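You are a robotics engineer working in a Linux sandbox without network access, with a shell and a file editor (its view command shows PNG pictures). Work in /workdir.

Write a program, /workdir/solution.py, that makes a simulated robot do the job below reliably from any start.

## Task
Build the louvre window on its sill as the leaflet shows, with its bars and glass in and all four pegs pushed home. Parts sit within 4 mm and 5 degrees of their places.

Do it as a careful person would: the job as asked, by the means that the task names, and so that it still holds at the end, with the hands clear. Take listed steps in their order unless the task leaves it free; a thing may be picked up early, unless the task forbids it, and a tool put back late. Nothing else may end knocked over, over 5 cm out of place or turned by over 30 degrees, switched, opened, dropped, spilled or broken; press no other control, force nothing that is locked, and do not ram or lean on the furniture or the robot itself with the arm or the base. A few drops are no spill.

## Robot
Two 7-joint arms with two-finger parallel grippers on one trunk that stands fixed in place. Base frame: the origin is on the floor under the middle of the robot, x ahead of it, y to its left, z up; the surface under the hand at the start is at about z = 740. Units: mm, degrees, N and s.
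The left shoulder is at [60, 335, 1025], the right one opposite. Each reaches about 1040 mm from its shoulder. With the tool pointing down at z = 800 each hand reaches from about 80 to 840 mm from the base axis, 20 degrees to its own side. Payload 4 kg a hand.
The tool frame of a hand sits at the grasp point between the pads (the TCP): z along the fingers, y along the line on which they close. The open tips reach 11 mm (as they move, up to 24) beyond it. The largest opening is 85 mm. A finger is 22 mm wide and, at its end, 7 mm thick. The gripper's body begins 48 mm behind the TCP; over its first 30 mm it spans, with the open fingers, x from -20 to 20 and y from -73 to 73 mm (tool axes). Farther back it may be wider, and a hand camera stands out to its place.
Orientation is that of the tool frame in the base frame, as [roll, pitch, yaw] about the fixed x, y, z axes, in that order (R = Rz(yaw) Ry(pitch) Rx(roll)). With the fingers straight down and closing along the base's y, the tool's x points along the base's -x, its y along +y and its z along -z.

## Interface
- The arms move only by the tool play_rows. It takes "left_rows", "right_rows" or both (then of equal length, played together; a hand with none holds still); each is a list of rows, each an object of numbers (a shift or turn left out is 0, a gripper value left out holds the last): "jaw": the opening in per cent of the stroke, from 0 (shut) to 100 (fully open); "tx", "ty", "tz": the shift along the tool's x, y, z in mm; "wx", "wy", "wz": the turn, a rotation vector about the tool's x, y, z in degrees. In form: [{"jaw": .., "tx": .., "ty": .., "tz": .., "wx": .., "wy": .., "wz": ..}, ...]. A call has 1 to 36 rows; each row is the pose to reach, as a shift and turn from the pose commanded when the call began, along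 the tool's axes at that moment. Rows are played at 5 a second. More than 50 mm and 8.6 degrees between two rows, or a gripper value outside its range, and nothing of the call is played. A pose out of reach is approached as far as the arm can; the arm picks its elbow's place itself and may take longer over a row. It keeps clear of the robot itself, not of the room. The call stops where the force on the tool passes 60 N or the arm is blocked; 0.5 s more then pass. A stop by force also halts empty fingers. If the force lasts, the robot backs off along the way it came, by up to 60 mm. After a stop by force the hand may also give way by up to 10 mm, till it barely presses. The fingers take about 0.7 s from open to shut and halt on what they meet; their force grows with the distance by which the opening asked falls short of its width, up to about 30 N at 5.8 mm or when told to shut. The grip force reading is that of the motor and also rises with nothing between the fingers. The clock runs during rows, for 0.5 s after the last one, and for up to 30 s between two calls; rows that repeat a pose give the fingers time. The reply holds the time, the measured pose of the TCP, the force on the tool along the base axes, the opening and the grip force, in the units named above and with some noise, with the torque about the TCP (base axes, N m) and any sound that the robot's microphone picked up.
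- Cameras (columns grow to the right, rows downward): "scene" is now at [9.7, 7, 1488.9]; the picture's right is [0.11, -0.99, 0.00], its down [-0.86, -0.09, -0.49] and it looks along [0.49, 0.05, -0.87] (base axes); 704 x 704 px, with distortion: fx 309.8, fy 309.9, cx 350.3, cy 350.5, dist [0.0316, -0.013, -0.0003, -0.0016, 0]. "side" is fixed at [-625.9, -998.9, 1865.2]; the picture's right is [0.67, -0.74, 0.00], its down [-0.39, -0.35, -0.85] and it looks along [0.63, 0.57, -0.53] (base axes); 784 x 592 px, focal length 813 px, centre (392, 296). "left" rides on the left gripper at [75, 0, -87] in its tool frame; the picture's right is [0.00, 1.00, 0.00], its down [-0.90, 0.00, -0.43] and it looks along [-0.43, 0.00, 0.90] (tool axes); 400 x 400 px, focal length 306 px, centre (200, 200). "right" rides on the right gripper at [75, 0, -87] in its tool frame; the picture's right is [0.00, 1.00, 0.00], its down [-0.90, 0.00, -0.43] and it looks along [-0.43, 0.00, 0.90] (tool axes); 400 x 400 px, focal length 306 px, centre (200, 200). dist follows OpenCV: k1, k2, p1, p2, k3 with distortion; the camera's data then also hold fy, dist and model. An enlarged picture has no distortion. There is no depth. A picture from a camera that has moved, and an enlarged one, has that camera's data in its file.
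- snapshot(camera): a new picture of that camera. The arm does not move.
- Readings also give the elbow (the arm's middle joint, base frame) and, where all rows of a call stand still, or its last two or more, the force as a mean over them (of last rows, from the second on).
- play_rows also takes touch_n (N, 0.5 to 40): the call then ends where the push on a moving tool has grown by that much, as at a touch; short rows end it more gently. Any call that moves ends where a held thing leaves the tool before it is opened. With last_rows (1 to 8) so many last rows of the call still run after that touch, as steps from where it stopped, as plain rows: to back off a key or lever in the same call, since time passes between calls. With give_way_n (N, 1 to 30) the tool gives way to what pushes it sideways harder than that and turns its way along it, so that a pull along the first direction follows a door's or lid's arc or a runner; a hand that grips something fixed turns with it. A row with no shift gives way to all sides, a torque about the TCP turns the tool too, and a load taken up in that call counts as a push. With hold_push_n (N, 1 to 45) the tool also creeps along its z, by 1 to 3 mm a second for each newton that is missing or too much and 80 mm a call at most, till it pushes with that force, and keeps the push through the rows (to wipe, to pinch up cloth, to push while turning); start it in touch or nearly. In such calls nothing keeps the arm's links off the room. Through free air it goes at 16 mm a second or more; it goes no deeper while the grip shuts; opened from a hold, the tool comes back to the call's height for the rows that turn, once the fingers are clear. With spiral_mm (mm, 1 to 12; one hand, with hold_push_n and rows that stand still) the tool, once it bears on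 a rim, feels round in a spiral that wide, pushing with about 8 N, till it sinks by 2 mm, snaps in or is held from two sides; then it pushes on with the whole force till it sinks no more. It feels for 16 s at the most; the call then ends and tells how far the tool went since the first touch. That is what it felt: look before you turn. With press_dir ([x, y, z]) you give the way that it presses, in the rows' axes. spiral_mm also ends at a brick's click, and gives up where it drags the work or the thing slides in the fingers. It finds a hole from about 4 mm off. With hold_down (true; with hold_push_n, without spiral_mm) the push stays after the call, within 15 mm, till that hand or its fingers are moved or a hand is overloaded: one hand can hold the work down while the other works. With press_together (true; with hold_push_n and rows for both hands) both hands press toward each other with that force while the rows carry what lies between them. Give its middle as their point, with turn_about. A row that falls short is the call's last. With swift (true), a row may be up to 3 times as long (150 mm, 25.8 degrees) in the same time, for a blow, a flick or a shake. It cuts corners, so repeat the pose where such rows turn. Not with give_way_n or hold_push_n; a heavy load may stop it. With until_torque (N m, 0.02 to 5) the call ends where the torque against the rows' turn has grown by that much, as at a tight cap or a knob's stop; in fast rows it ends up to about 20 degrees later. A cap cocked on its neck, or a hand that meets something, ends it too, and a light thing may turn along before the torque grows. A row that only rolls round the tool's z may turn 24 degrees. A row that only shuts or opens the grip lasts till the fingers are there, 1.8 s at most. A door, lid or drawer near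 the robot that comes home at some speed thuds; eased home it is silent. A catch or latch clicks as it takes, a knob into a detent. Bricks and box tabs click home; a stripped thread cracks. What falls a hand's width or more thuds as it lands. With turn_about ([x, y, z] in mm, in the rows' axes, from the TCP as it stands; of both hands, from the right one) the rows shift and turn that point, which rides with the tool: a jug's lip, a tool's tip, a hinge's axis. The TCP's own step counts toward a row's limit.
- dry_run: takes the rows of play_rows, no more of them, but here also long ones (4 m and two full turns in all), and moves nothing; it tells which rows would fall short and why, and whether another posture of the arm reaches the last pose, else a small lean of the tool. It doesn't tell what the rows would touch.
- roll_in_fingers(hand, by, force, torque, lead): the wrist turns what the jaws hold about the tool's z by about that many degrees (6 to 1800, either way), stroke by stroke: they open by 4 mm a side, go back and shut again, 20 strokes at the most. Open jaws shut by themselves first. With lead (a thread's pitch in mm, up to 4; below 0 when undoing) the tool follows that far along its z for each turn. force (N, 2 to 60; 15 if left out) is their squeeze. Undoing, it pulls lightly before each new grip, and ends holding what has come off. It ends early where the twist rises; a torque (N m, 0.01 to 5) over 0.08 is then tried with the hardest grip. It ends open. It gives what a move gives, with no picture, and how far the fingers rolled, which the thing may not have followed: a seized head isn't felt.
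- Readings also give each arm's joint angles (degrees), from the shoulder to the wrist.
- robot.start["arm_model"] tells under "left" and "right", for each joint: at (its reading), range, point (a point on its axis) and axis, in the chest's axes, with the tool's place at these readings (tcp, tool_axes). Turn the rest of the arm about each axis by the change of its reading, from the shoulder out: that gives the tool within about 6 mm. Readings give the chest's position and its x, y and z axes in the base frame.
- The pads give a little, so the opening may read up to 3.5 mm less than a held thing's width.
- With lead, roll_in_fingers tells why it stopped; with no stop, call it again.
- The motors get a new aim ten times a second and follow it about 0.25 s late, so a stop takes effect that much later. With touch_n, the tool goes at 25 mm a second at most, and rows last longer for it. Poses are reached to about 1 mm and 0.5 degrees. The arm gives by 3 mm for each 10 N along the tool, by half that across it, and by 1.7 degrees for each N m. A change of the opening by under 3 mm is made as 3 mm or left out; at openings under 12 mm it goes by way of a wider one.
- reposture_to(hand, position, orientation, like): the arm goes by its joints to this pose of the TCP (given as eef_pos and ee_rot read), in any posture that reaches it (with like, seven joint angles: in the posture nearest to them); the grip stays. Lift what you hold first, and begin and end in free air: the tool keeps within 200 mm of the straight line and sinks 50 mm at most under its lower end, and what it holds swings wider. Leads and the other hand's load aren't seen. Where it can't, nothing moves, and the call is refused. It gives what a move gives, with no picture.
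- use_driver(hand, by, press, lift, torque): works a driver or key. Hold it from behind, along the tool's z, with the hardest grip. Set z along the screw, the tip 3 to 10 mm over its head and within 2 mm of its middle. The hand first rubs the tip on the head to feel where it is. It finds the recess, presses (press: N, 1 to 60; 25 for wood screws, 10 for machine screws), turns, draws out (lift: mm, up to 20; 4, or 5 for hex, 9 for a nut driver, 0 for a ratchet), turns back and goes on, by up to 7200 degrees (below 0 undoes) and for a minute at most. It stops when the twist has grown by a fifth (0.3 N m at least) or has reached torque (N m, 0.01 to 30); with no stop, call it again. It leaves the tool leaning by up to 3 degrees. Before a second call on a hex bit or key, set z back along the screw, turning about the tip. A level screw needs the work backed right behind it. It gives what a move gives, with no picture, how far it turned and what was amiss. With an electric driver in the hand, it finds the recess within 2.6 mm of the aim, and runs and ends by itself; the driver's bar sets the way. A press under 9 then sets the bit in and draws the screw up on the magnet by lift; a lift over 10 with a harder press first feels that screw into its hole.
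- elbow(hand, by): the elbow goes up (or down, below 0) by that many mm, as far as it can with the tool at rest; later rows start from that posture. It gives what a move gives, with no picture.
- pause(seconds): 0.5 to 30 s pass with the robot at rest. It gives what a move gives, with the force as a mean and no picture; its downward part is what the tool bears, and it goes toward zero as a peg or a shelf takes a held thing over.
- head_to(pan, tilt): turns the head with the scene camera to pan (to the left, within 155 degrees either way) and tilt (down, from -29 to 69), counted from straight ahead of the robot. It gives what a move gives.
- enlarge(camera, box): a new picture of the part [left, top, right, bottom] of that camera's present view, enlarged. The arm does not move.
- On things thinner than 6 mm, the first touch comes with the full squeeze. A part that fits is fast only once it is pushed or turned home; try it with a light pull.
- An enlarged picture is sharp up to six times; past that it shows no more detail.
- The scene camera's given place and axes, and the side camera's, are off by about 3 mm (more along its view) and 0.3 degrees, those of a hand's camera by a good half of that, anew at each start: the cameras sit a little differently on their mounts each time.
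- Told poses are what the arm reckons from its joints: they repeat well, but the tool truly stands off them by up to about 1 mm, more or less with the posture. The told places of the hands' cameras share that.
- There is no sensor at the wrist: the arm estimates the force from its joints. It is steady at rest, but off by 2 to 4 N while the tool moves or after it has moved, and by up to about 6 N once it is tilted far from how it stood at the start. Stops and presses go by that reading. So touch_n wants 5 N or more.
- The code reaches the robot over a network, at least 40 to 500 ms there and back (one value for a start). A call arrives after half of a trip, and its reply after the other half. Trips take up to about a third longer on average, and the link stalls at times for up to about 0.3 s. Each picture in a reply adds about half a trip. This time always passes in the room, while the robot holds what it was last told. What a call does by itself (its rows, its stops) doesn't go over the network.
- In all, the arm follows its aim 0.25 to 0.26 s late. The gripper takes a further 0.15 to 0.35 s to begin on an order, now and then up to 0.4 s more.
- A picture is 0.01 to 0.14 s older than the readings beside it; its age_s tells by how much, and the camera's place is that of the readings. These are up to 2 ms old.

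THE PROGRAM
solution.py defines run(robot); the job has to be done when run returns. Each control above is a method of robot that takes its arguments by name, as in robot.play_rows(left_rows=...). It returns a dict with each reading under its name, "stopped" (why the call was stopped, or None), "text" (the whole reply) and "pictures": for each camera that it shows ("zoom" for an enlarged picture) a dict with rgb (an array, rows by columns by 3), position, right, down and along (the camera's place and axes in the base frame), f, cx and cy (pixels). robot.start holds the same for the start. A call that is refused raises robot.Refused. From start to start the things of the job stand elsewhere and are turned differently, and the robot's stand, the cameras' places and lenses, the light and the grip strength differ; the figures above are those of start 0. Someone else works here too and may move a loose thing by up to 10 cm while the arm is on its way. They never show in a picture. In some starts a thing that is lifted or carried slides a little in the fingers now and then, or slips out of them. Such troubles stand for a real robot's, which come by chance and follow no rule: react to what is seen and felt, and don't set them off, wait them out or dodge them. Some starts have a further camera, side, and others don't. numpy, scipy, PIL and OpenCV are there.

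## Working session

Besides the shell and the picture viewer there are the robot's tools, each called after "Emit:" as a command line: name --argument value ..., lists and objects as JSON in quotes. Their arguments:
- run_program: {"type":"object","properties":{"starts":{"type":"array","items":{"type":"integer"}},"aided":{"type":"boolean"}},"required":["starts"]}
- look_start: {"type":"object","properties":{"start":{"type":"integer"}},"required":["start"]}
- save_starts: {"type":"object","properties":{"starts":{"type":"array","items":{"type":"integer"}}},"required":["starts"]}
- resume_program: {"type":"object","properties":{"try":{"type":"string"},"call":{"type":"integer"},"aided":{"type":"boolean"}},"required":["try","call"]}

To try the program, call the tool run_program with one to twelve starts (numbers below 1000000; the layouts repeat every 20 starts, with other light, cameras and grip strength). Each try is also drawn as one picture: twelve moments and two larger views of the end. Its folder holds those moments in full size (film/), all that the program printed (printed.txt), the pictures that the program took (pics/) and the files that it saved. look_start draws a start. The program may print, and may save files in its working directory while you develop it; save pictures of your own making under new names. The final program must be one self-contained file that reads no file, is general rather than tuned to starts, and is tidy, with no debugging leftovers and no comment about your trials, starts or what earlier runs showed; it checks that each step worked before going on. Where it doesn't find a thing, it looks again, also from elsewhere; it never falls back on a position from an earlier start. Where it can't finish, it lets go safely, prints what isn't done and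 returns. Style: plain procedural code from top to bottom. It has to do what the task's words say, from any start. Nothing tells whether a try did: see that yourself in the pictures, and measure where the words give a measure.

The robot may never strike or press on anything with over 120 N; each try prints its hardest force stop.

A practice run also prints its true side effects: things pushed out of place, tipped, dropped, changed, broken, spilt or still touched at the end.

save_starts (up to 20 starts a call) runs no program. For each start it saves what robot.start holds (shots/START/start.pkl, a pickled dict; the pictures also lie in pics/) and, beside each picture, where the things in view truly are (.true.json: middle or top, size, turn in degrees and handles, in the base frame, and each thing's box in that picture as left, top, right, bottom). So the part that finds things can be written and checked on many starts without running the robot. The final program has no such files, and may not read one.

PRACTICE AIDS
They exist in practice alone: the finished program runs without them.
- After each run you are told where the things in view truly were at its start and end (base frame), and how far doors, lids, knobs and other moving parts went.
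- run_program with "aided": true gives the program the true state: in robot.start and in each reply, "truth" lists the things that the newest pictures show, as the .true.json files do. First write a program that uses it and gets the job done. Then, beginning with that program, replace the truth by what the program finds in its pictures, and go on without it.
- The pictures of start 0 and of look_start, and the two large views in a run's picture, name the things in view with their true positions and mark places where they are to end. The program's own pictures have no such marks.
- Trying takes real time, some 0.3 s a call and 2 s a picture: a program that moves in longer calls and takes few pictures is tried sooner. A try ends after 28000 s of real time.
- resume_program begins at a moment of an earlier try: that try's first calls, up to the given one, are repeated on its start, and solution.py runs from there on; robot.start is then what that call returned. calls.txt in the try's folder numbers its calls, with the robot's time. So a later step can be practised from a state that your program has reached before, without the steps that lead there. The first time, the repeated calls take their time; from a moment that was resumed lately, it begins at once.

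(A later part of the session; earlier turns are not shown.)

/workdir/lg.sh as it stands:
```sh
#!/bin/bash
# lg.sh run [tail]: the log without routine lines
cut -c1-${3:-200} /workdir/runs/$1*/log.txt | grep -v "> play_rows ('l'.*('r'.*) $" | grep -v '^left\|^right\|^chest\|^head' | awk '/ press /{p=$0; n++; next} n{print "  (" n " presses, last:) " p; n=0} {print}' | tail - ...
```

Emit:
run_program --starts '[40,41,42,43,44,45,46,47,48,49,50,51]'

```text
start 40: the program ran to its end; ended at 247 s after 127 calls; force stops 0; side effects: none; picture: runs/026_start40/film.png
truly, at the start (base frame, mm): window sill middle [533.0, 62.0, 760.0], turned -93.0 degrees; left jamb middle [460.0, 317.0, 885.0], turned -95.0 degrees; right jamb middle [581.0, 319.0, 885.0], turned -95.0 degrees; burglar bar middle [413.0, -220.0, 875.0], turned -87.0 degrees; burglar bar middle [456.0, -213.0, 875.0], turned -87.0 degrees; burglar bar middle [497.0, -215.0, 875.0], turned -87.0 degrees; burglar bar middle [539.0, -208.0, 875.0], turned -87.0 degrees; burglar bar middle [581.0, -210.0, 875.0], turned -87.0 degrees; glass blade middle [579.0, 511.0, 788.0], turned 15.0 degrees; glass blade middle [589.0, 476.0, 788.0], turned 15.0 degrees; glass blade middle [598.0, 441.0, 788.0], turned 15.0 degrees; head rail middle [393.0, 63.0, 756.0], turned -90.0 degrees; frame peg middle [627.0, -328.0, 763.0], turned -115.0 degrees; frame peg middle [613.0, -356.0, 763.0], turned -115.0 degrees; frame peg middle [600.0, -385.0, 763.0], turned -115.0 degrees; frame peg middle [586.0, -414.0, 763.0], turned -115.0 degrees
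truly, at the end (base frame, mm): window sill middle [533.0, 62.0, 760.0], turned -93.0 degrees; left jamb middle [460.0, 317.0, 885.0], turned -95.0 degrees; right jamb middle [581.0, 319.0, 885.0], turned -95.0 degrees; burglar bar middle [523.0, 149.0, 877.0], turned -79.0 degrees; burglar bar middle [523.0, 106.0, 877.0], turned -84.0 degrees; burglar bar middle [520.0, 62.0, 877.0], turned -81.0 degrees; burglar bar middle [515.0, 18.0, 877.0], turned -83.0 degrees; burglar bar middle [512.0, -28.0, 877.0], turned -84.0 degrees; glass blade middle [579.0, 511.0, 788.0], turned 15.0 degrees; glass blade middle [589.0, 476.0, 788.0], turned 15.0 degrees; glass blade middle [598.0, 441.0, 788.0], turned 15.0 degrees; head rail middle [393.0, 63.0, 756.0], turned -90.0 degrees; frame peg middle [627.0, -328.0, 763.0], turned -115.0 degrees; frame peg middle [613.0, -356.0, 763.0], turned -115.0 degrees; frame peg middle [600.0, -385.0, 763.0], turned -115.0 degrees; frame peg middle [586.0, -414.0, 763.0], turned -115.0 degrees
astray bar 5 the bar slipped out of the fingers
Not done: the right arm did not get where it was sent

start 41: the program ran to its end; ended at 413 s after 226 calls; force stops 0; side effects: vent sill is still touched; picture: runs/026_start41/film.png
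truly, at the start (base frame, mm): window sill middle [602.0, 60.0, 760.0], turned -92.0 degrees; left jamb middle [464.0, 299.0, 885.0], turned -87.0 degrees; right jamb middle [583.0, 319.0, 885.0], turned -87.0 degrees; burglar bar middle [371.0, -192.0, 875.0], turned -99.0 degrees; burglar bar middle [415.0, -193.0, 875.0], turned -99.0 degrees; burglar bar middle [455.0, -205.0, 875.0], turned -99.0 degrees; burglar bar middle [498.0, -206.0, 875.0], turned -99.0 degrees; burglar bar middle [537.0, -217.0, 875.0], turned -99.0 degrees; glass blade middle [488.0, 497.0, 788.0], turned -14.0 degrees; glass blade middle [479.0, 462.0, 788.0], turned -14.0 degrees; glass blade middle [470.0, 427.0, 788.0], turned -14.0 degrees; head rail middle [443.0, 62.0, 756.0], turned -79.0 degrees; frame peg middle [421.0, -322.0, 763.0], turned -117.0 degrees; frame peg middle [407.0, -350.0, 763.0], turned -117.0 degrees; frame peg middle [392.0, -379.0, 763.0], turned -117.0 degrees; frame peg middle [378.0, -408.0, 763.0], turned -117.0 degrees
truly, at the end (base frame, mm): window sill middle [603.0, 60.0, 760.0], turned -92.0 degrees; left jamb middle [574.0, 193.0, 885.0], turned -93.0 degrees; right jamb middle [563.0, -72.0, 885.0], turned -92.0 degrees; burglar bar middle [590.0, 148.0, 877.0], turned -80.0 degrees; burglar bar middle [591.0, 104.0, 877.0], turned -81.0 degrees; burglar bar middle [586.0, 60.0, 877.0], turned -84.0 degrees; burglar bar middle [585.0, 14.0, 877.0], turned -84.0 degrees; burglar bar middle [584.0, -30.0, 877.0], turned -86.0 degrees; glass blade middle [488.0, 497.0, 788.0], turned -14.0 degrees; glass blade middle [479.0, 462.0, 788.0], turned -14.0 degrees; glass blade middle [470.0, 427.0, 788.0], turned -14.0 degrees; head rail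 middle [402.0, 63.0, 756.0], turned -92.0 degrees; frame peg middle [559.0, 201.0, 764.0], turned -93.0 degrees; frame peg middle [407.0, -350.0, 763.0], turned -117.0 degrees; frame peg middle [393.0, -378.0, 763.0], turned -117.0 degrees; frame peg middle [378.0, -407.0, 763.0], turned -117.0 degrees
Not done: the right arm did not get where it was sent

start 42: the program ran to its end; ended at 851 s after 456 calls; force stops 0; side effects: none; picture: runs/026_start42/film.png
truly, at the start (base frame, mm): window sill middle [553.0, 41.0, 760.0], turned -85.0 degrees; left jamb middle [520.0, 292.0, 885.0], turned -79.0 degrees; right jamb middle [636.0, 327.0, 885.0], turned -79.0 degrees; burglar bar middle [484.0, -208.0, 875.0], turned -92.0 degrees; burglar bar middle [527.0, -204.0, 875.0], turned -92.0 degrees; burglar bar middle [568.0, -211.0, 875.0], turned -92.0 degrees; burglar bar middle [610.0, -207.0, 875.0], turned -92.0 degrees; burglar bar middle [651.0, -214.0, 875.0], turned -92.0 degrees; glass blade middle [625.0, 514.0, 788.0], turned 13.0 degrees; glass blade middle [633.0, 479.0, 788.0], turned 13.0 degrees; glass blade middle [641.0, 443.0, 788.0], turned 13.0 degrees; head rail middle [384.0, 75.0, 756.0], turned -99.0 degrees; frame peg middle [501.0, -340.0, 763.0], turned -66.0 degrees; frame peg middle [515.0, -369.0, 763.0], turned -66.0 degrees; frame peg middle [528.0, -398.0, 763.0], turned -66.0 degrees; frame peg middle [541.0, -427.0, 763.0], turned -66.0 degrees
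truly, at the end (base frame, mm): window sill middle [555.0, 41.0, 760.0], turned -84.0 degrees; left jamb middle [509.0, 170.0, 885.0], turned -84.0 degrees; right jamb middle [535.0, -94.0, 885.0], turned -84.0 degrees; burglar bar middle [533.0, 127.0, 877.0], turned -75.0 degrees; burglar bar middle [538.0, 84.0, 877.0], turned -76.0 degrees; burglar bar middle [542.0, 40.0, 877.0], turned -76.0 degrees; burglar bar middle [546.0, -4.0, 877.0], turned -77.0 degrees; burglar bar middle [551.0, -48.0, 877.0], turned -82.0 degrees; glass blade middle [510.0, 37.0, 951.0], turned -84.0 degrees; glass blade middle [510.0, 35.0, 885.0], turned -84.0 degrees; glass blade middle [510.0, 36.0, 819.0], turned -84.0 degrees; head rail middle [523.0, 39.0, 1006.0], turned -84.0 degrees; frame peg middle [525.0, -100.0, 1005.0], turned -84.0 degrees; frame peg middle [497.0, 176.0, 1005.0], turned -84.0 degrees; frame peg middle [524.0, -101.0, 765.0], turned -85.0 degrees; frame peg middle [496.0, 176.0, 765.0], turned -84.0 degrees
The window is built.

start 43: the program ran to its end; ended at 1067 s after 559 calls; force stops 0; side effects: none; picture: runs/026_start43/film.png
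truly, at the start (base frame, mm): window sill middle [591.0, 38.0, 760.0], turned -87.0 degrees; left jamb middle [511.0, 289.0, 885.0], turned -81.0 degrees; right jamb middle [627.0, 320.0, 885.0], turned -81.0 degrees; burglar bar middle [436.0, -212.0, 875.0], turned -90.0 degrees; burglar bar middle [479.0, -207.0, 875.0], turned -90.0 degrees; burglar bar middle [520.0, -212.0, 875.0], turned -90.0 degrees; burglar bar middle [563.0, -207.0, 875.0], turned -90.0 degrees; burglar bar middle [604.0, -212.0, 875.0], turned -90.0 degrees; glass blade middle [559.0, 524.0, 788.0], turned -1.0 degrees; glass blade middle [558.0, 488.0, 788.0], turned -1.0 degrees; glass blade middle [557.0, 452.0, 788.0], turned -1.0 degrees; head rail middle [372.0, 63.0, 756.0], turned -87.0 degrees; frame peg middle [464.0, -300.0, 763.0], turned -70.0 degrees; frame peg middle [476.0, -330.0, 763.0], turned -70.0 degrees; frame peg middle [487.0, -360.0, 763.0], turned -70.0 degrees; frame peg middle [498.0, -390.0, 763.0], turned -70.0 degrees
truly, at the end (base frame, mm): window sill middle [593.0, 40.0, 760.0], turned -86.0 degrees; left jamb middle [550.0, 170.0, 885.0], turned -86.0 degrees; right jamb middle [568.0, -94.0, 885.0], turned -86.0 degrees; burglar bar middle [574.0, 127.0, 877.0], turned -76.0 degrees; burglar bar middle [577.0, 83.0, 877.0], turned -76.0 degrees; burglar bar middle [580.0, 39.0, 877.0], turned -78.0 degrees; burglar bar middle [583.0, -5.0, 877.0], turned -77.0 degrees; burglar bar middle [586.0, -49.0, 877.0], turned -83.0 degrees; glass blade middle [547.0, 39.0, 951.0], turned -86.0 degrees; glass blade middle [547.0, 36.0, 885.0], turned -86.0 degrees; glass blade middle [547.0, 38.0, 819.0], turned -86.0 degrees; head rail middle [560.0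, 39.0, 1006.0], turned -86.0 degrees; frame peg middle [558.0, -100.0, 1004.0], turned -86.0 degrees; frame peg middle [507.0, 175.0, 1003.0], turned -87.0 degrees; frame peg middle [557.0, -102.0, 765.0], turned -86.0 degrees; frame peg middle [539.0, 175.0, 765.0], turned -87.0 degrees
not home left head peg
The window is built.

start 44: the program ran to its end; ended at 1051 s after 557 calls; force stops 0; side effects: none; picture: runs/026_start44/film.png
truly, at the start (base frame, mm): window sill middle [567.0, 55.0, 760.0], turned -82.0 degrees; left jamb middle [469.0, 319.0, 885.0], turned -91.0 degrees; right jamb middle [589.0, 330.0, 885.0], turned -91.0 degrees; burglar bar middle [378.0, -223.0, 875.0], turned -90.0 degrees; burglar bar middle [421.0, -218.0, 875.0], turned -90.0 degrees; burglar bar middle [462.0, -223.0, 875.0], turned -90.0 degrees; burglar bar middle [505.0, -217.0, 875.0], turned -90.0 degrees; burglar bar middle [546.0, -222.0, 875.0], turned -90.0 degrees; glass blade middle [535.0, 483.0, 788.0], turned 3.0 degrees; glass blade middle [537.0, 447.0, 788.0], turned 3.0 degrees; glass blade middle [539.0, 411.0, 788.0], turned 3.0 degrees; head rail middle [405.0, 76.0, 756.0], turned -95.0 degrees; frame peg middle [624.0, -244.0, 763.0], turned -89.0 degrees; frame peg middle [625.0, -276.0, 763.0], turned -89.0 degrees; frame peg middle [626.0, -308.0, 763.0], turned -89.0 degrees; frame peg middle [627.0, -340.0, 763.0], turned -89.0 degrees
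truly, at the end (base frame, mm): window sill middle [569.0, 56.0, 760.0], turned -82.0 degrees; left jamb middle [517.0, 183.0, 885.0], turned -81.0 degrees; right jamb middle [555.0, -80.0, 885.0], turned -82.0 degrees; burglar bar middle [544.0, 141.0, 877.0], turned -73.0 degrees; burglar bar middle [550.0, 98.0, 877.0], turned -75.0 degrees; burglar bar middle [556.0, 54.0, 877.0], turned -76.0 degrees; burglar bar middle [563.0, 11.0, 877.0], turned -73.0 degrees; burglar bar middle [569.0, -33.0, 877.0], turned -79.0 degrees; glass blade middle [524.0, 50.0, 951.0], turned -82.0 degrees; glass blade middle [524.0, 50.0, 885.0], turned -82.0 degrees; glass blade middle [524.0, 48.0, 819.0], turned -82.0 degrees; head rail middle [537.0, 52.0, 1006.0], turned -81.0 degrees; frame peg middle [545.0, -88.0, 1005.0], turned -81.0 degrees; frame peg middle [504.0, 188.0, 1004.0], turned -81.0 degrees; frame peg middle [544.0, -88.0, 765.0], turned -81.0 degrees; frame peg middle [505.0, 187.0, 765.0], turned -83.0 degrees
The window is built.

start 45: the program ran to its end; ended at 18 s after 19 calls; force stops 0; side effects: none; picture: runs/026_start45/film.png
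truly, at the start (base frame, mm): window sill middle [527.0, 60.0, 760.0], turned -91.0 degrees; left jamb middle [446.0, 320.0, 885.0], turned -88.0 degrees; right jamb middle [566.0, 337.0, 885.0], turned -88.0 degrees; burglar bar middle [465.0, -203.0, 875.0], turned -97.0 degrees; burglar bar middle [508.0, -202.0, 875.0], turned -97.0 degrees; burglar bar middle [549.0, -212.0, 875.0], turned -97.0 degrees; burglar bar middle [592.0, -212.0, 875.0], turned -97.0 degrees; burglar bar middle [632.0, -222.0, 875.0], turned -97.0 degrees; glass blade middle [566.0, 496.0, 788.0], turned -5.0 degrees; glass blade middle [563.0, 460.0, 788.0], turned -5.0 degrees; glass blade middle [560.0, 424.0, 788.0], turned -5.0 degrees; head rail middle [373.0, 46.0, 756.0], turned -90.0 degrees; frame peg middle [644.0, -307.0, 763.0], turned -106.0 degrees; frame peg middle [636.0, -337.0, 763.0], turned -106.0 degrees; frame peg middle [627.0, -368.0, 763.0], turned -106.0 degrees; frame peg middle [618.0, -399.0, 763.0], turned -106.0 degrees
truly, at the end (base frame, mm): window sill middle [527.0, 60.0, 760.0], turned -91.0 degrees; left jamb middle [446.0, 320.0, 885.0], turned -88.0 degrees; right jamb middle [566.0, 337.0, 885.0], turned -88.0 degrees; burglar bar middle [465.0, -203.0, 875.0], turned -97.0 degrees; burglar bar middle [508.0, -202.0, 875.0], turned -97.0 degrees; burglar bar middle [549.0, -212.0, 875.0], turned -97.0 degrees; burglar bar middle [592.0, -212.0, 875.0], turned -97.0 degrees; burglar bar middle [632.0, -222.0, 875.0], turned -97.0 degrees; glass blade middle [566.0, 496.0, 788.0], turned -5.0 degrees; glass blade middle [563.0, 460.0, 788.0], turned -5.0 degrees; glass blade middle [560.0, 424.0, 788.0], turned -5.0 degrees; head rail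 middle [373.0, 46.0, 756.0], turned -90.0 degrees; frame peg middle [644.0, -307.0, 763.0], turned -106.0 degrees; frame peg middle [636.0, -337.0, 763.0], turned -106.0 degrees; frame peg middle [627.0, -368.0, 763.0], turned -106.0 degrees; frame peg middle [618.0, -399.0, 763.0], turned -106.0 degrees
Not done: the right arm did not get where it was sent

start 46: the program ran to its end; ended at 1123 s after 651 calls; force stops 0; side effects: none; picture: runs/026_start46/film.png
truly, at the start (base frame, mm): window sill middle [592.0, 39.0, 760.0], turned -92.0 degrees; left jamb middle [459.0, 321.0, 885.0], turned -93.0 degrees; right jamb middle [580.0, 328.0, 885.0], turned -93.0 degrees; burglar bar middle [455.0, -211.0, 875.0], turned -89.0 degrees; burglar bar middle [497.0, -205.0, 875.0], turned -89.0 degrees; burglar bar middle [539.0, -209.0, 875.0], turned -89.0 degrees; burglar bar middle [581.0, -203.0, 875.0], turned -89.0 degrees; burglar bar middle [622.0, -207.0, 875.0], turned -89.0 degrees; glass blade middle [518.0, 524.0, 788.0], turned 21.0 degrees; glass blade middle [531.0, 491.0, 788.0], turned 21.0 degrees; glass blade middle [544.0, 457.0, 788.0], turned 21.0 degrees; head rail middle [371.0, 35.0, 756.0], turned -92.0 degrees; frame peg middle [540.0, -301.0, 763.0], turned -95.0 degrees; frame peg middle [537.0, -332.0, 763.0], turned -95.0 degrees; frame peg middle [534.0, -364.0, 763.0], turned -95.0 degrees; frame peg middle [531.0, -396.0, 763.0], turned -95.0 degrees
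truly, at the end (base frame, mm): window sill middle [568.0, 50.0, 760.0], turned -88.0 degrees; left jamb middle [530.0, 182.0, 885.0], turned -88.0 degrees; right jamb middle [538.0, -83.0, 885.0], turned -88.0 degrees; burglar bar middle [552.0, 137.0, 877.0], turned -80.0 degrees; burglar bar middle [553.0, 94.0, 877.0], turned -80.0 degrees; burglar bar middle [555.0, 49.0, 877.0], turned -77.0 degrees; burglar bar middle [556.0, 5.0, 877.0], turned -80.0 degrees; burglar bar middle [557.0, -38.0, 877.0], turned -79.0 degrees; glass blade middle [522.0, 48.0, 951.0], turned -88.0 degrees; glass blade middle [522.0, 49.0, 885.0], turned -88.0 degrees; glass blade middle [522.0, 49.0, 819.0], turned -88.0 degrees; head rail middle [535.0, 50.0, 1006.0], turned -88.0 degrees; frame peg middle [506.0, -89.0, 1004.0], turned -92.0 degrees; frame peg middle [519.0, 189.0, 1005.0], turned -87.0 degrees; frame peg middle [526.0, -90.0, 765.0], turned -88.0 degrees; frame peg middle [518.0, 187.0, 765.0], turned -87.0 degrees
The window is built.

start 47: the program ran to its end; ended at 1133 s after 546 calls; force stops 0; side effects: none; picture: runs/026_start47/film.png
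truly, at the start (base frame, mm): window sill middle [584.0, 49.0, 760.0], turned -91.0 degrees; left jamb middle [468.0, 301.0, 885.0], turned -84.0 degrees; right jamb middle [586.0, 327.0, 885.0], turned -84.0 degrees; burglar bar middle [375.0, -209.0, 875.0], turned -86.0 degrees; burglar bar middle [418.0, -201.0, 875.0], turned -86.0 degrees; burglar bar middle [459.0, -203.0, 875.0], turned -86.0 degrees; burglar bar middle [501.0, -195.0, 875.0], turned -86.0 degrees; burglar bar middle [543.0, -197.0, 875.0], turned -86.0 degrees; glass blade middle [624.0, 503.0, 788.0], turned 21.0 degrees; glass blade middle [636.0, 470.0, 788.0], turned 21.0 degrees; glass blade middle [649.0, 436.0, 788.0], turned 21.0 degrees; head rail middle [366.0, 47.0, 756.0], turned -92.0 degrees; frame peg middle [421.0, -314.0, 763.0], turned -61.0 degrees; frame peg middle [437.0, -342.0, 763.0], turned -61.0 degrees; frame peg middle [452.0, -370.0, 763.0], turned -61.0 degrees; frame peg middle [468.0, -397.0, 763.0], turned -61.0 degrees
truly, at the end (base frame, mm): window sill middle [556.0, 56.0, 760.0], turned -81.0 degrees; left jamb middle [502.0, 182.0, 885.0], turned -81.0 degrees; right jamb middle [545.0, -80.0, 885.0], turned -81.0 degrees; burglar bar middle [529.0, 141.0, 877.0], turned -88.0 degrees; burglar bar middle [537.0, 97.0, 877.0], turned -72.0 degrees; burglar bar middle [544.0, 54.0, 877.0], turned -73.0 degrees; burglar bar middle [551.0, 11.0, 877.0], turned -72.0 degrees; burglar bar middle [558.0, -33.0, 877.0], turned -71.0 degrees; glass blade middle [512.0, 48.0, 951.0], turned -81.0 degrees; glass blade middle [511.0, 48.0, 885.0], turned -81.0 degrees; glass blade middle [511.0, 49.0, 819.0], turned -81.0 degrees; head rail middle [524.0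, 52.0, 1006.0], turned -81.0 degrees; frame peg middle [535.0, -88.0, 1005.0], turned -80.0 degrees; frame peg middle [489.0, 186.0, 1005.0], turned -81.0 degrees; frame peg middle [495.0, -88.0, 757.0], turned -92.0 degrees; frame peg middle [489.0, 186.0, 765.0], turned -79.0 degrees
The window is built.

start 48: the program ran to its end; ended at 885 s after 509 calls; force stops 0; side effects: none; picture: runs/026_start48/film.png
truly, at the start (base frame, mm): window sill middle [574.0, 56.0, 760.0], turned -80.0 degrees; left jamb middle [534.0, 307.0, 885.0], turned -90.0 degrees; right jamb middle [654.0, 319.0, 885.0], turned -90.0 degrees; burglar bar middle [446.0, -201.0, 875.0], turned -96.0 degrees; burglar bar middle [489.0, -201.0, 875.0], turned -96.0 degrees; burglar bar middle [530.0, -211.0, 875.0], turned -96.0 degrees; burglar bar middle [573.0, -210.0, 875.0], turned -96.0 degrees; burglar bar middle [613.0, -220.0, 875.0], turned -96.0 degrees; glass blade middle [530.0, 483.0, 788.0], turned 8.0 degrees; glass blade middle [535.0, 447.0, 788.0], turned 8.0 degrees; glass blade middle [540.0, 411.0, 788.0], turned 8.0 degrees; head rail middle [388.0, 100.0, 756.0], turned -97.0 degrees; frame peg middle [628.0, -304.0, 763.0], turned -110.0 degrees; frame peg middle [617.0, -334.0, 763.0], turned -110.0 degrees; frame peg middle [606.0, -364.0, 763.0], turned -110.0 degrees; frame peg middle [594.0, -394.0, 763.0], turned -110.0 degrees
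truly, at the end (base frame, mm): window sill middle [575.0, 57.0, 760.0], turned -80.0 degrees; left jamb middle [518.0, 182.0, 885.0], turned -79.0 degrees; right jamb middle [565.0, -79.0, 885.0], turned -80.0 degrees; burglar bar middle [547.0, 141.0, 877.0], turned -72.0 degrees; burglar bar middle [554.0, 98.0, 877.0], turned -72.0 degrees; burglar bar middle [562.0, 54.0, 877.0], turned -73.0 degrees; burglar bar middle [570.0, 12.0, 877.0], turned -77.0 degrees; burglar bar middle [577.0, -32.0, 877.0], turned -82.0 degrees; glass blade middle [530.0, 49.0, 951.0], turned -80.0 degrees; glass blade middle [530.0, 49.0, 885.0], turned -80.0 degrees; glass blade middle [530.0, 49.0, 819.0], turned -80.0 degrees; head rail middle [542.0, 52.0, 1006.0], turned -80.0 degrees; frame peg middle [556.0, -88.0, 1004.0], turned -80.0 degrees; frame peg middle [506.0, 186.0, 1005.0], turned -80.0 degrees; frame peg middle [555.0, -89.0, 765.0], turned -80.0 degrees; frame peg middle [506.0, 186.0, 765.0], turned -80.0 degrees
The window is built.

start 49: the program ran to its end; ended at 251 s after 155 calls; force stops 0; side effects: vent jamb right is still touched; picture: runs/026_start49/film.png
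truly, at the start (base frame, mm): window sill middle [564.0, 63.0, 760.0], turned -89.0 degrees; left jamb middle [393.0, 304.0, 885.0], turned -87.0 degrees; right jamb middle [512.0, 324.0, 885.0], turned -87.0 degrees; burglar bar middle [413.0, -215.0, 875.0], turned -87.0 degrees; burglar bar middle [455.0, -207.0, 875.0], turned -87.0 degrees; burglar bar middle [497.0, -210.0, 875.0], turned -87.0 degrees; burglar bar middle [539.0, -202.0, 875.0], turned -87.0 degrees; burglar bar middle [580.0, -205.0, 875.0], turned -87.0 degrees; glass blade middle [518.0, 473.0, 788.0], turned 4.0 degrees; glass blade middle [521.0, 437.0, 788.0], turned 4.0 degrees; glass blade middle [523.0, 401.0, 788.0], turned 4.0 degrees; head rail middle [409.0, 57.0, 756.0], turned -102.0 degrees; frame peg middle [614.0, -327.0, 763.0], turned -68.0 degrees; frame peg middle [626.0, -357.0, 763.0], turned -68.0 degrees; frame peg middle [638.0, -386.0, 763.0], turned -68.0 degrees; frame peg middle [650.0, -416.0, 763.0], turned -68.0 degrees
truly, at the end (base frame, mm): window sill middle [564.0, 63.0, 760.0], turned -89.0 degrees; left jamb middle [527.0, 195.0, 885.0], turned -88.0 degrees; right jamb middle [512.0, -68.0, 888.0], turned -88.0 degrees; burglar bar middle [546.0, 152.0, 877.0], turned -76.0 degrees; burglar bar middle [547.0, 107.0, 877.0], turned -79.0 degrees; burglar bar middle [551.0, 63.0, 877.0], turned -80.0 degrees; burglar bar middle [555.0, 22.0, 877.0], turned -81.0 degrees; burglar bar middle [553.0, -28.0, 877.0], turned -83.0 degrees; glass blade middle [518.0, 473.0, 788.0], turned 4.0 degrees; glass blade middle [521.0, 437.0, 788.0], turned 4.0 degrees; glass blade middle [523.0, 401.0, 788.0], turned 4.0 degrees; head rail middle [409.0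, 57.0, 756.0], turned -102.0 degrees; frame peg middle [614.0, -327.0, 763.0], turned -68.0 degrees; frame peg middle [626.0, -357.0, 763.0], turned -68.0 degrees; frame peg middle [638.0, -386.0, 763.0], turned -68.0 degrees; frame peg middle [650.0, -416.0, 763.0], turned -68.0 degrees
Not done: the left arm did not get where it was sent

start 50: the program ran to its end; ended at 255 s after 155 calls; force stops 0; side effects: vent jamb right is still touched; picture: runs/026_start50/film.png
truly, at the start (base frame, mm): window sill middle [595.0, 43.0, 760.0], turned -108.0 degrees; left jamb middle [401.0, 302.0, 885.0], turned -92.0 degrees; right jamb middle [522.0, 311.0, 885.0], turned -92.0 degrees; burglar bar middle [443.0, -225.0, 875.0], turned -90.0 degrees; burglar bar middle [486.0, -220.0, 875.0], turned -90.0 degrees; burglar bar middle [527.0, -225.0, 875.0], turned -90.0 degrees; burglar bar middle [570.0, -220.0, 875.0], turned -90.0 degrees; burglar bar middle [611.0, -225.0, 875.0], turned -90.0 degrees; glass blade middle [569.0, 458.0, 788.0], turned 1.0 degrees; glass blade middle [570.0, 422.0, 788.0], turned 1.0 degrees; glass blade middle [570.0, 386.0, 788.0], turned 1.0 degrees; head rail middle [403.0, 60.0, 756.0], turned -84.0 degrees; frame peg middle [453.0, -308.0, 763.0], turned -118.0 degrees; frame peg middle [438.0, -336.0, 763.0], turned -118.0 degrees; frame peg middle [423.0, -365.0, 763.0], turned -118.0 degrees; frame peg middle [408.0, -393.0, 763.0], turned -118.0 degrees
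truly, at the end (base frame, mm): window sill middle [595.0, 43.0, 760.0], turned -108.0 degrees; left jamb middle [602.0, 179.0, 885.0], turned -108.0 degrees; right jamb middle [451.0, 10.0, 938.0], turned -108.0 degrees; burglar bar middle [607.0, 131.0, 877.0], turned -88.0 degrees; burglar bar middle [598.0, 89.0, 877.0], turned -91.0 degrees; burglar bar middle [579.0, 45.0, 877.0], turned -94.0 degrees; burglar bar middle [569.0, 4.0, 877.0], turned -92.0 degrees; burglar bar middle [553.0, -38.0, 877.0], turned -93.0 degrees; glass blade middle [569.0, 458.0, 788.0], turned 1.0 degrees; glass blade middle [570.0, 422.0, 788.0], turned 1.0 degrees; glass blade middle [570.0, 386.0, 788.0], turned 1.0 degrees; head rail middle [403.0, 60.0, 756.0], turned -84.0 degrees; frame peg middle [453.0, -308.0, 763.0], turned -118.0 degrees; frame peg middle [438.0, -336.0, 763.0], turned -118.0 degrees; frame peg middle [423.0, -365.0, 763.0], turned -118.0 degrees; frame peg middle [408.0, -393.0, 763.0], turned -118.0 degrees
Not done: the left arm did not get where it was sent

start 51: the program ran to its end; ended at 789 s after 459 calls; force stops 0; side effects: none; picture: runs/026_start51/film.png
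truly, at the start (base frame, mm): window sill middle [598.0, 46.0, 760.0], turned -95.0 degrees; left jamb middle [476.0, 288.0, 885.0], turned -86.0 degrees; right jamb middle [595.0, 309.0, 885.0], turned -86.0 degrees; burglar bar middle [415.0, -208.0, 875.0], turned -94.0 degrees; burglar bar middle [458.0, -206.0, 875.0], turned -94.0 degrees; burglar bar middle [499.0, -214.0, 875.0], turned -94.0 degrees; burglar bar middle [542.0, -211.0, 875.0], turned -94.0 degrees; burglar bar middle [582.0, -219.0, 875.0], turned -94.0 degrees; glass blade middle [554.0, 516.0, 788.0], turned 1.0 degrees; glass blade middle [554.0, 480.0, 788.0], turned 1.0 degrees; glass blade middle [555.0, 444.0, 788.0], turned 1.0 degrees; head rail middle [391.0, 46.0, 756.0], turned -98.0 degrees; frame peg middle [518.0, -297.0, 763.0], turned -112.0 degrees; frame peg middle [506.0, -327.0, 763.0], turned -112.0 degrees; frame peg middle [493.0, -356.0, 763.0], turned -112.0 degrees; frame peg middle [481.0, -386.0, 763.0], turned -112.0 degrees
truly, at the end (base frame, mm): window sill middle [600.0, 46.0, 760.0], turned -95.0 degrees; left jamb middle [577.0, 181.0, 885.0], turned -94.0 degrees; right jamb middle [556.0, -83.0, 885.0], turned -94.0 degrees; burglar bar middle [594.0, 135.0, 877.0], turned -81.0 degrees; burglar bar middle [591.0, 91.0, 877.0], turned -80.0 degrees; burglar bar middle [587.0, 47.0, 877.0], turned -84.0 degrees; burglar bar middle [583.0, 4.0, 877.0], turned -87.0 degrees; burglar bar middle [580.0, -41.0, 877.0], turned -87.0 degrees; glass blade middle [555.0, 50.0, 951.0], turned -95.0 degrees; glass blade middle [555.0, 50.0, 885.0], turned -95.0 degrees; glass blade middle [555.0, 50.0, 819.0], turned -95.0 degrees; head rail middle [568.0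, 50.0, 1006.0], turned -94.0 degrees; frame peg middle [545.0, -87.0, 1005.0], turned -94.0 degrees; frame peg middle [566.0, 189.0, 1004.0], turned -94.0 degrees; frame peg middle [544.0, -88.0, 765.0], turned -94.0 degrees; frame peg middle [566.0, 189.0, 765.0], turned -94.0 degrees
The window is built.
```

```bash
cd /workdir; for s in 40 45 49 50; do echo "=== $s"; ./lg.sh 026_start$s 16 250; done
```

```text
=== 40
108 inspect bar 108 [-0.0 0.0 -0.0 -0.1 -1.3 0.0] [0.99]
108 ==== SAVE bar_5 call 108
110 spot bar rack [110] [497.3 -214.1 780.0][0.00 -0.00 3.73] [0.1 -0.1 0.0 -0.0 -0.0 0.1] 1.00
112 grip bar [0.2 0.8 0.6 0.1 0.0 0.2] [-5.4, 22.6, -29.3, 96.8, 24.7, 44.2, 148.5]
118 sight [117, 118] [-0.5 0.5 0.4 -0.0 0.1 0.0] held [1.00 1.00] anchors [0.98 1.00] True ['[0.1 0.4 -0.0]', '[0.1 0.1 -0.2]']
119 lined [-0.02 -0.53 -0.10] [0.03 0.03 0.15] [19.3, 24.3, -31.6, 87.4, 32.1, 58.1, 124.7]
119 in [-0.07 -0.52 34.90 0.03 0.03 0.15] [0.3 0.3 -2.0]
120    > play_rows ('r', '[517.9 -26.7 1020.3]', '[3.2 -0.9 -0.2]', 0.0) stopped in row 8 (right hand): TOUCH
120 ASTRAY bar 5 the bar slipped out of the fingers
120 ==== SAVE astray120 call 120
123    > play_rows ('r', '[514.8 -26.3 1088.2]', '[-1.0 -0.8 0.2]', 0.0) stopped in row 3 (right hand): the held thing left the tool
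124 SHORT right [135.7 364.7 91.9 -6.9 -21.5 -34.9] [18.7, 22.2, -33.2, 79.0, 29.2, 67.3, 129.2]
124 TROUBLE the right arm did not get where it was sent
124 time_s: 243.5
stopped in row 3 (right hand): the held thing left the tool; the commanded pose is now the measured one
124 ==== SAVE trouble call 124
=== 45
3 spot sill [3] [523.0 53.0 780.0][-0.00 0.00 -0.68] [-27.0 23.0 -0.0 -0.0 0.0 -0.7] 0.96
4 spot sill [4] [523.1 53.1 780.0][-0.00 0.00 -0.69] [0.1 0.1 -0.0 -0.0 0.0 -0.0] 1.00
5 spot head rail [5] [369.9 39.9 772.0][-0.00 -0.00 -0.50] [-80.1 9.9 -0.0 -0.0 -0.0 -0.5] 0.98
6 spot head rail [6] [370.0 40.0 772.0][-0.00 -0.00 -0.50] [0.1 0.0 -0.0 -0.0 0.0 0.0] 0.99
7 spot bar rack [7] [545.1 -216.5 780.0][-0.00 0.00 -6.94] [25.1 3.5 0.0 -0.0 0.0 -6.9] 0.95
8 spot bar rack [8] [545.3 -216.5 780.0][-0.00 0.00 -6.92] [0.2 -0.0 0.0 -0.0 0.0 0.0] 0.99
9 spot peg block [9] [637.8 -362.3 777.0][0.00 -0.00 -15.99] [117.8 -22.3 0.0 0.0 -0.0 -16.0] 0.84
10 spot peg block [10] [637.9 -362.3 777.0][0.00 -0.00 -16.05] [0.1 0.1 0.0 -0.0 -0.0 -0.1] 0.90
11 spot jamb stand [11] [503.6 321.3 780.0][0.00 0.00 1.77] [-16.4 21.3 -0.0 0.0 0.0 1.8] 0.80
12 spot jamb stand [12] [503.8 321.5 780.0][0.00 0.00 1.73] [0.2 0.2 -0.0 0.0 0.0 -0.0] 0.84
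14 SHORT right [1.3 -7.8 -2.0 -0.1 -0.1 1.1] [175.6, -38.9, 96.8, 74.9, 39.0, 97.4, 123.1]
16 SHORT right [-103.5 -59.2 24.7 -4.0 13.8 -27.4] [175.4, -39.5, 94.3, 75.8, 40.7, 97.6, 119.7]
16 TROUBLE the right arm did not get where it was sent
16 time_s: 16.9
16 ==== SAVE trouble call 16
=== 49
128 grip jamb [0.1 -0.4 -0.3 -0.1 0.2 -0.1] [-14.2, -2.6, -18.5, 120.6, 1.7, 47.2, 171.3]
134 sight [133, 134] [0.9 -0.2 1.8 -0.3 -0.3 -0.4] held [0.98 0.88] anchors [1.00 1.00] True ['[0.4 0.5 -0.0]', '[-0.0 -0.1 0.0]']
136 lined [0.38 0.36 -0.06] [0.27 0.30 -0.23] [3.7, 17.2, -19.8, 91.3, 13.3, 59.9, 151.9]
136 in [0.53 0.22 33.94 0.27 0.30 -0.23] [-1.4 -1.8 -3.1]
137 in [0.71 -0.41 -1.36 0.36 0.29 -0.21] [-3.1 -0.9 3.6]
141 spot sill [141] [563.1 63.1 780.0][0.00 0.00 1.28] [0.0 -0.0 0.0 0.0 0.0 0.0] 0.99
141 inspect jamb 141 [-0.1 0.2 -1.2 -0.0 0.4 -0.3] [0.91]
141 ==== SAVE right_jamb call 141
143 spot jamb stand [143] [452.5 314.1 780.0][0.00 0.00 3.21] [-0.2 -0.0 -0.0 0.0 0.0 -0.0] 1.00
145 grip jamb [-0.7 0.1 0.1 0.0 -0.3 0.1] [-11.3, 13.4, -16.9, 103.5, 7.9, 48.7, 167.8]
151 sight [150, 151] [-9.6 0.2 -12.7 0.6 2.2 0.0] held [0.47 0.67] anchors [0.66 0.76] True ['[0.5 0.7 -0.3]', '[-0.1 0.1 0.1]']
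152    > play_rows ('l', '[530.7 -77.1 1033.2]', '[-1.2 -1.2 17.1]', 28.1) 
152 SHORT left [-7.1 -0.3 -15.5 0.5 -1.1 -0.2] [33.9, 38.2, -28.6, 61.7, 34.1, 75.3, 116.5]
152 TROUBLE the left arm did not get where it was sent
152 time_s: 250.2
152 ==== SAVE trouble call 152
=== 50
130 spot jamb stand [130] [462.8 306.4 780.0][0.00 0.00 -2.15] [0.4 -0.4 -0.0 0.0 -0.0 -0.1] 0.99
132 grip jamb [-0.9 -0.5 -0.5 -0.1 0.1 -0.1] [34.4, -2.9, 29.4, 120.7, 3.0, 46.9, 175.5]
138 sight [137, 138] [-0.1 0.5 0.4 0.0 0.1 -0.6] held [0.94 0.94] anchors [1.00 1.00] True ['[-0.1 0.1 -0.5]', '[-0.1 -0.1 0.0]']
140 lined [0.16 -0.34 0.01] [-0.47 -0.04 0.01] [154.5, -39.0, 110.9, 80.3, 42.0, 70.6, 154.7]
140 in [0.24 -0.04 34.01 -0.47 -0.04 0.01] [-1.9 -1.2 -4.0]
141 in [0.43 0.49 -0.49 -0.18 -0.04 -0.01] [-2.7 0.1 4.6]
143 SHORT left [1.8 0.1 3.5 -0.1 0.0 0.1] [154.8, -38.0, 110.3, 77.3, 40.9, 73.7, 156.1]
145 spot sill [145] [594.9 42.7 780.0][-0.00 -0.00 -17.53] [-0.0 0.1 0.0 -0.0 -0.0 0.0] 1.00
145 inspect jamb 145 [-0.1 0.1 -1.4 -0.3 0.4 0.1] [0.91]
145 ==== SAVE right_jamb call 145
147 spot jamb stand [147] [462.1 306.5 780.0][0.00 0.00 -2.13] [-0.7 0.1 -0.0 0.0 0.0 0.0] 1.00
149 grip jamb [-0.0 0.3 0.7 -0.0 0.2 -0.1] [131.1, -26.3, 109.6, 103.6, 34.7, 56.3, 148.7]
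152 SHORT left [91.7 56.8 -24.2 0.1 -0.4 0.1] [175.3, -42.5, 90.8, 88.0, 56.4, 84.6, 113.9]
152 TROUBLE the left arm did not get where it was sent
152 time_s: 254.3
152 ==== SAVE trouble call 152
```

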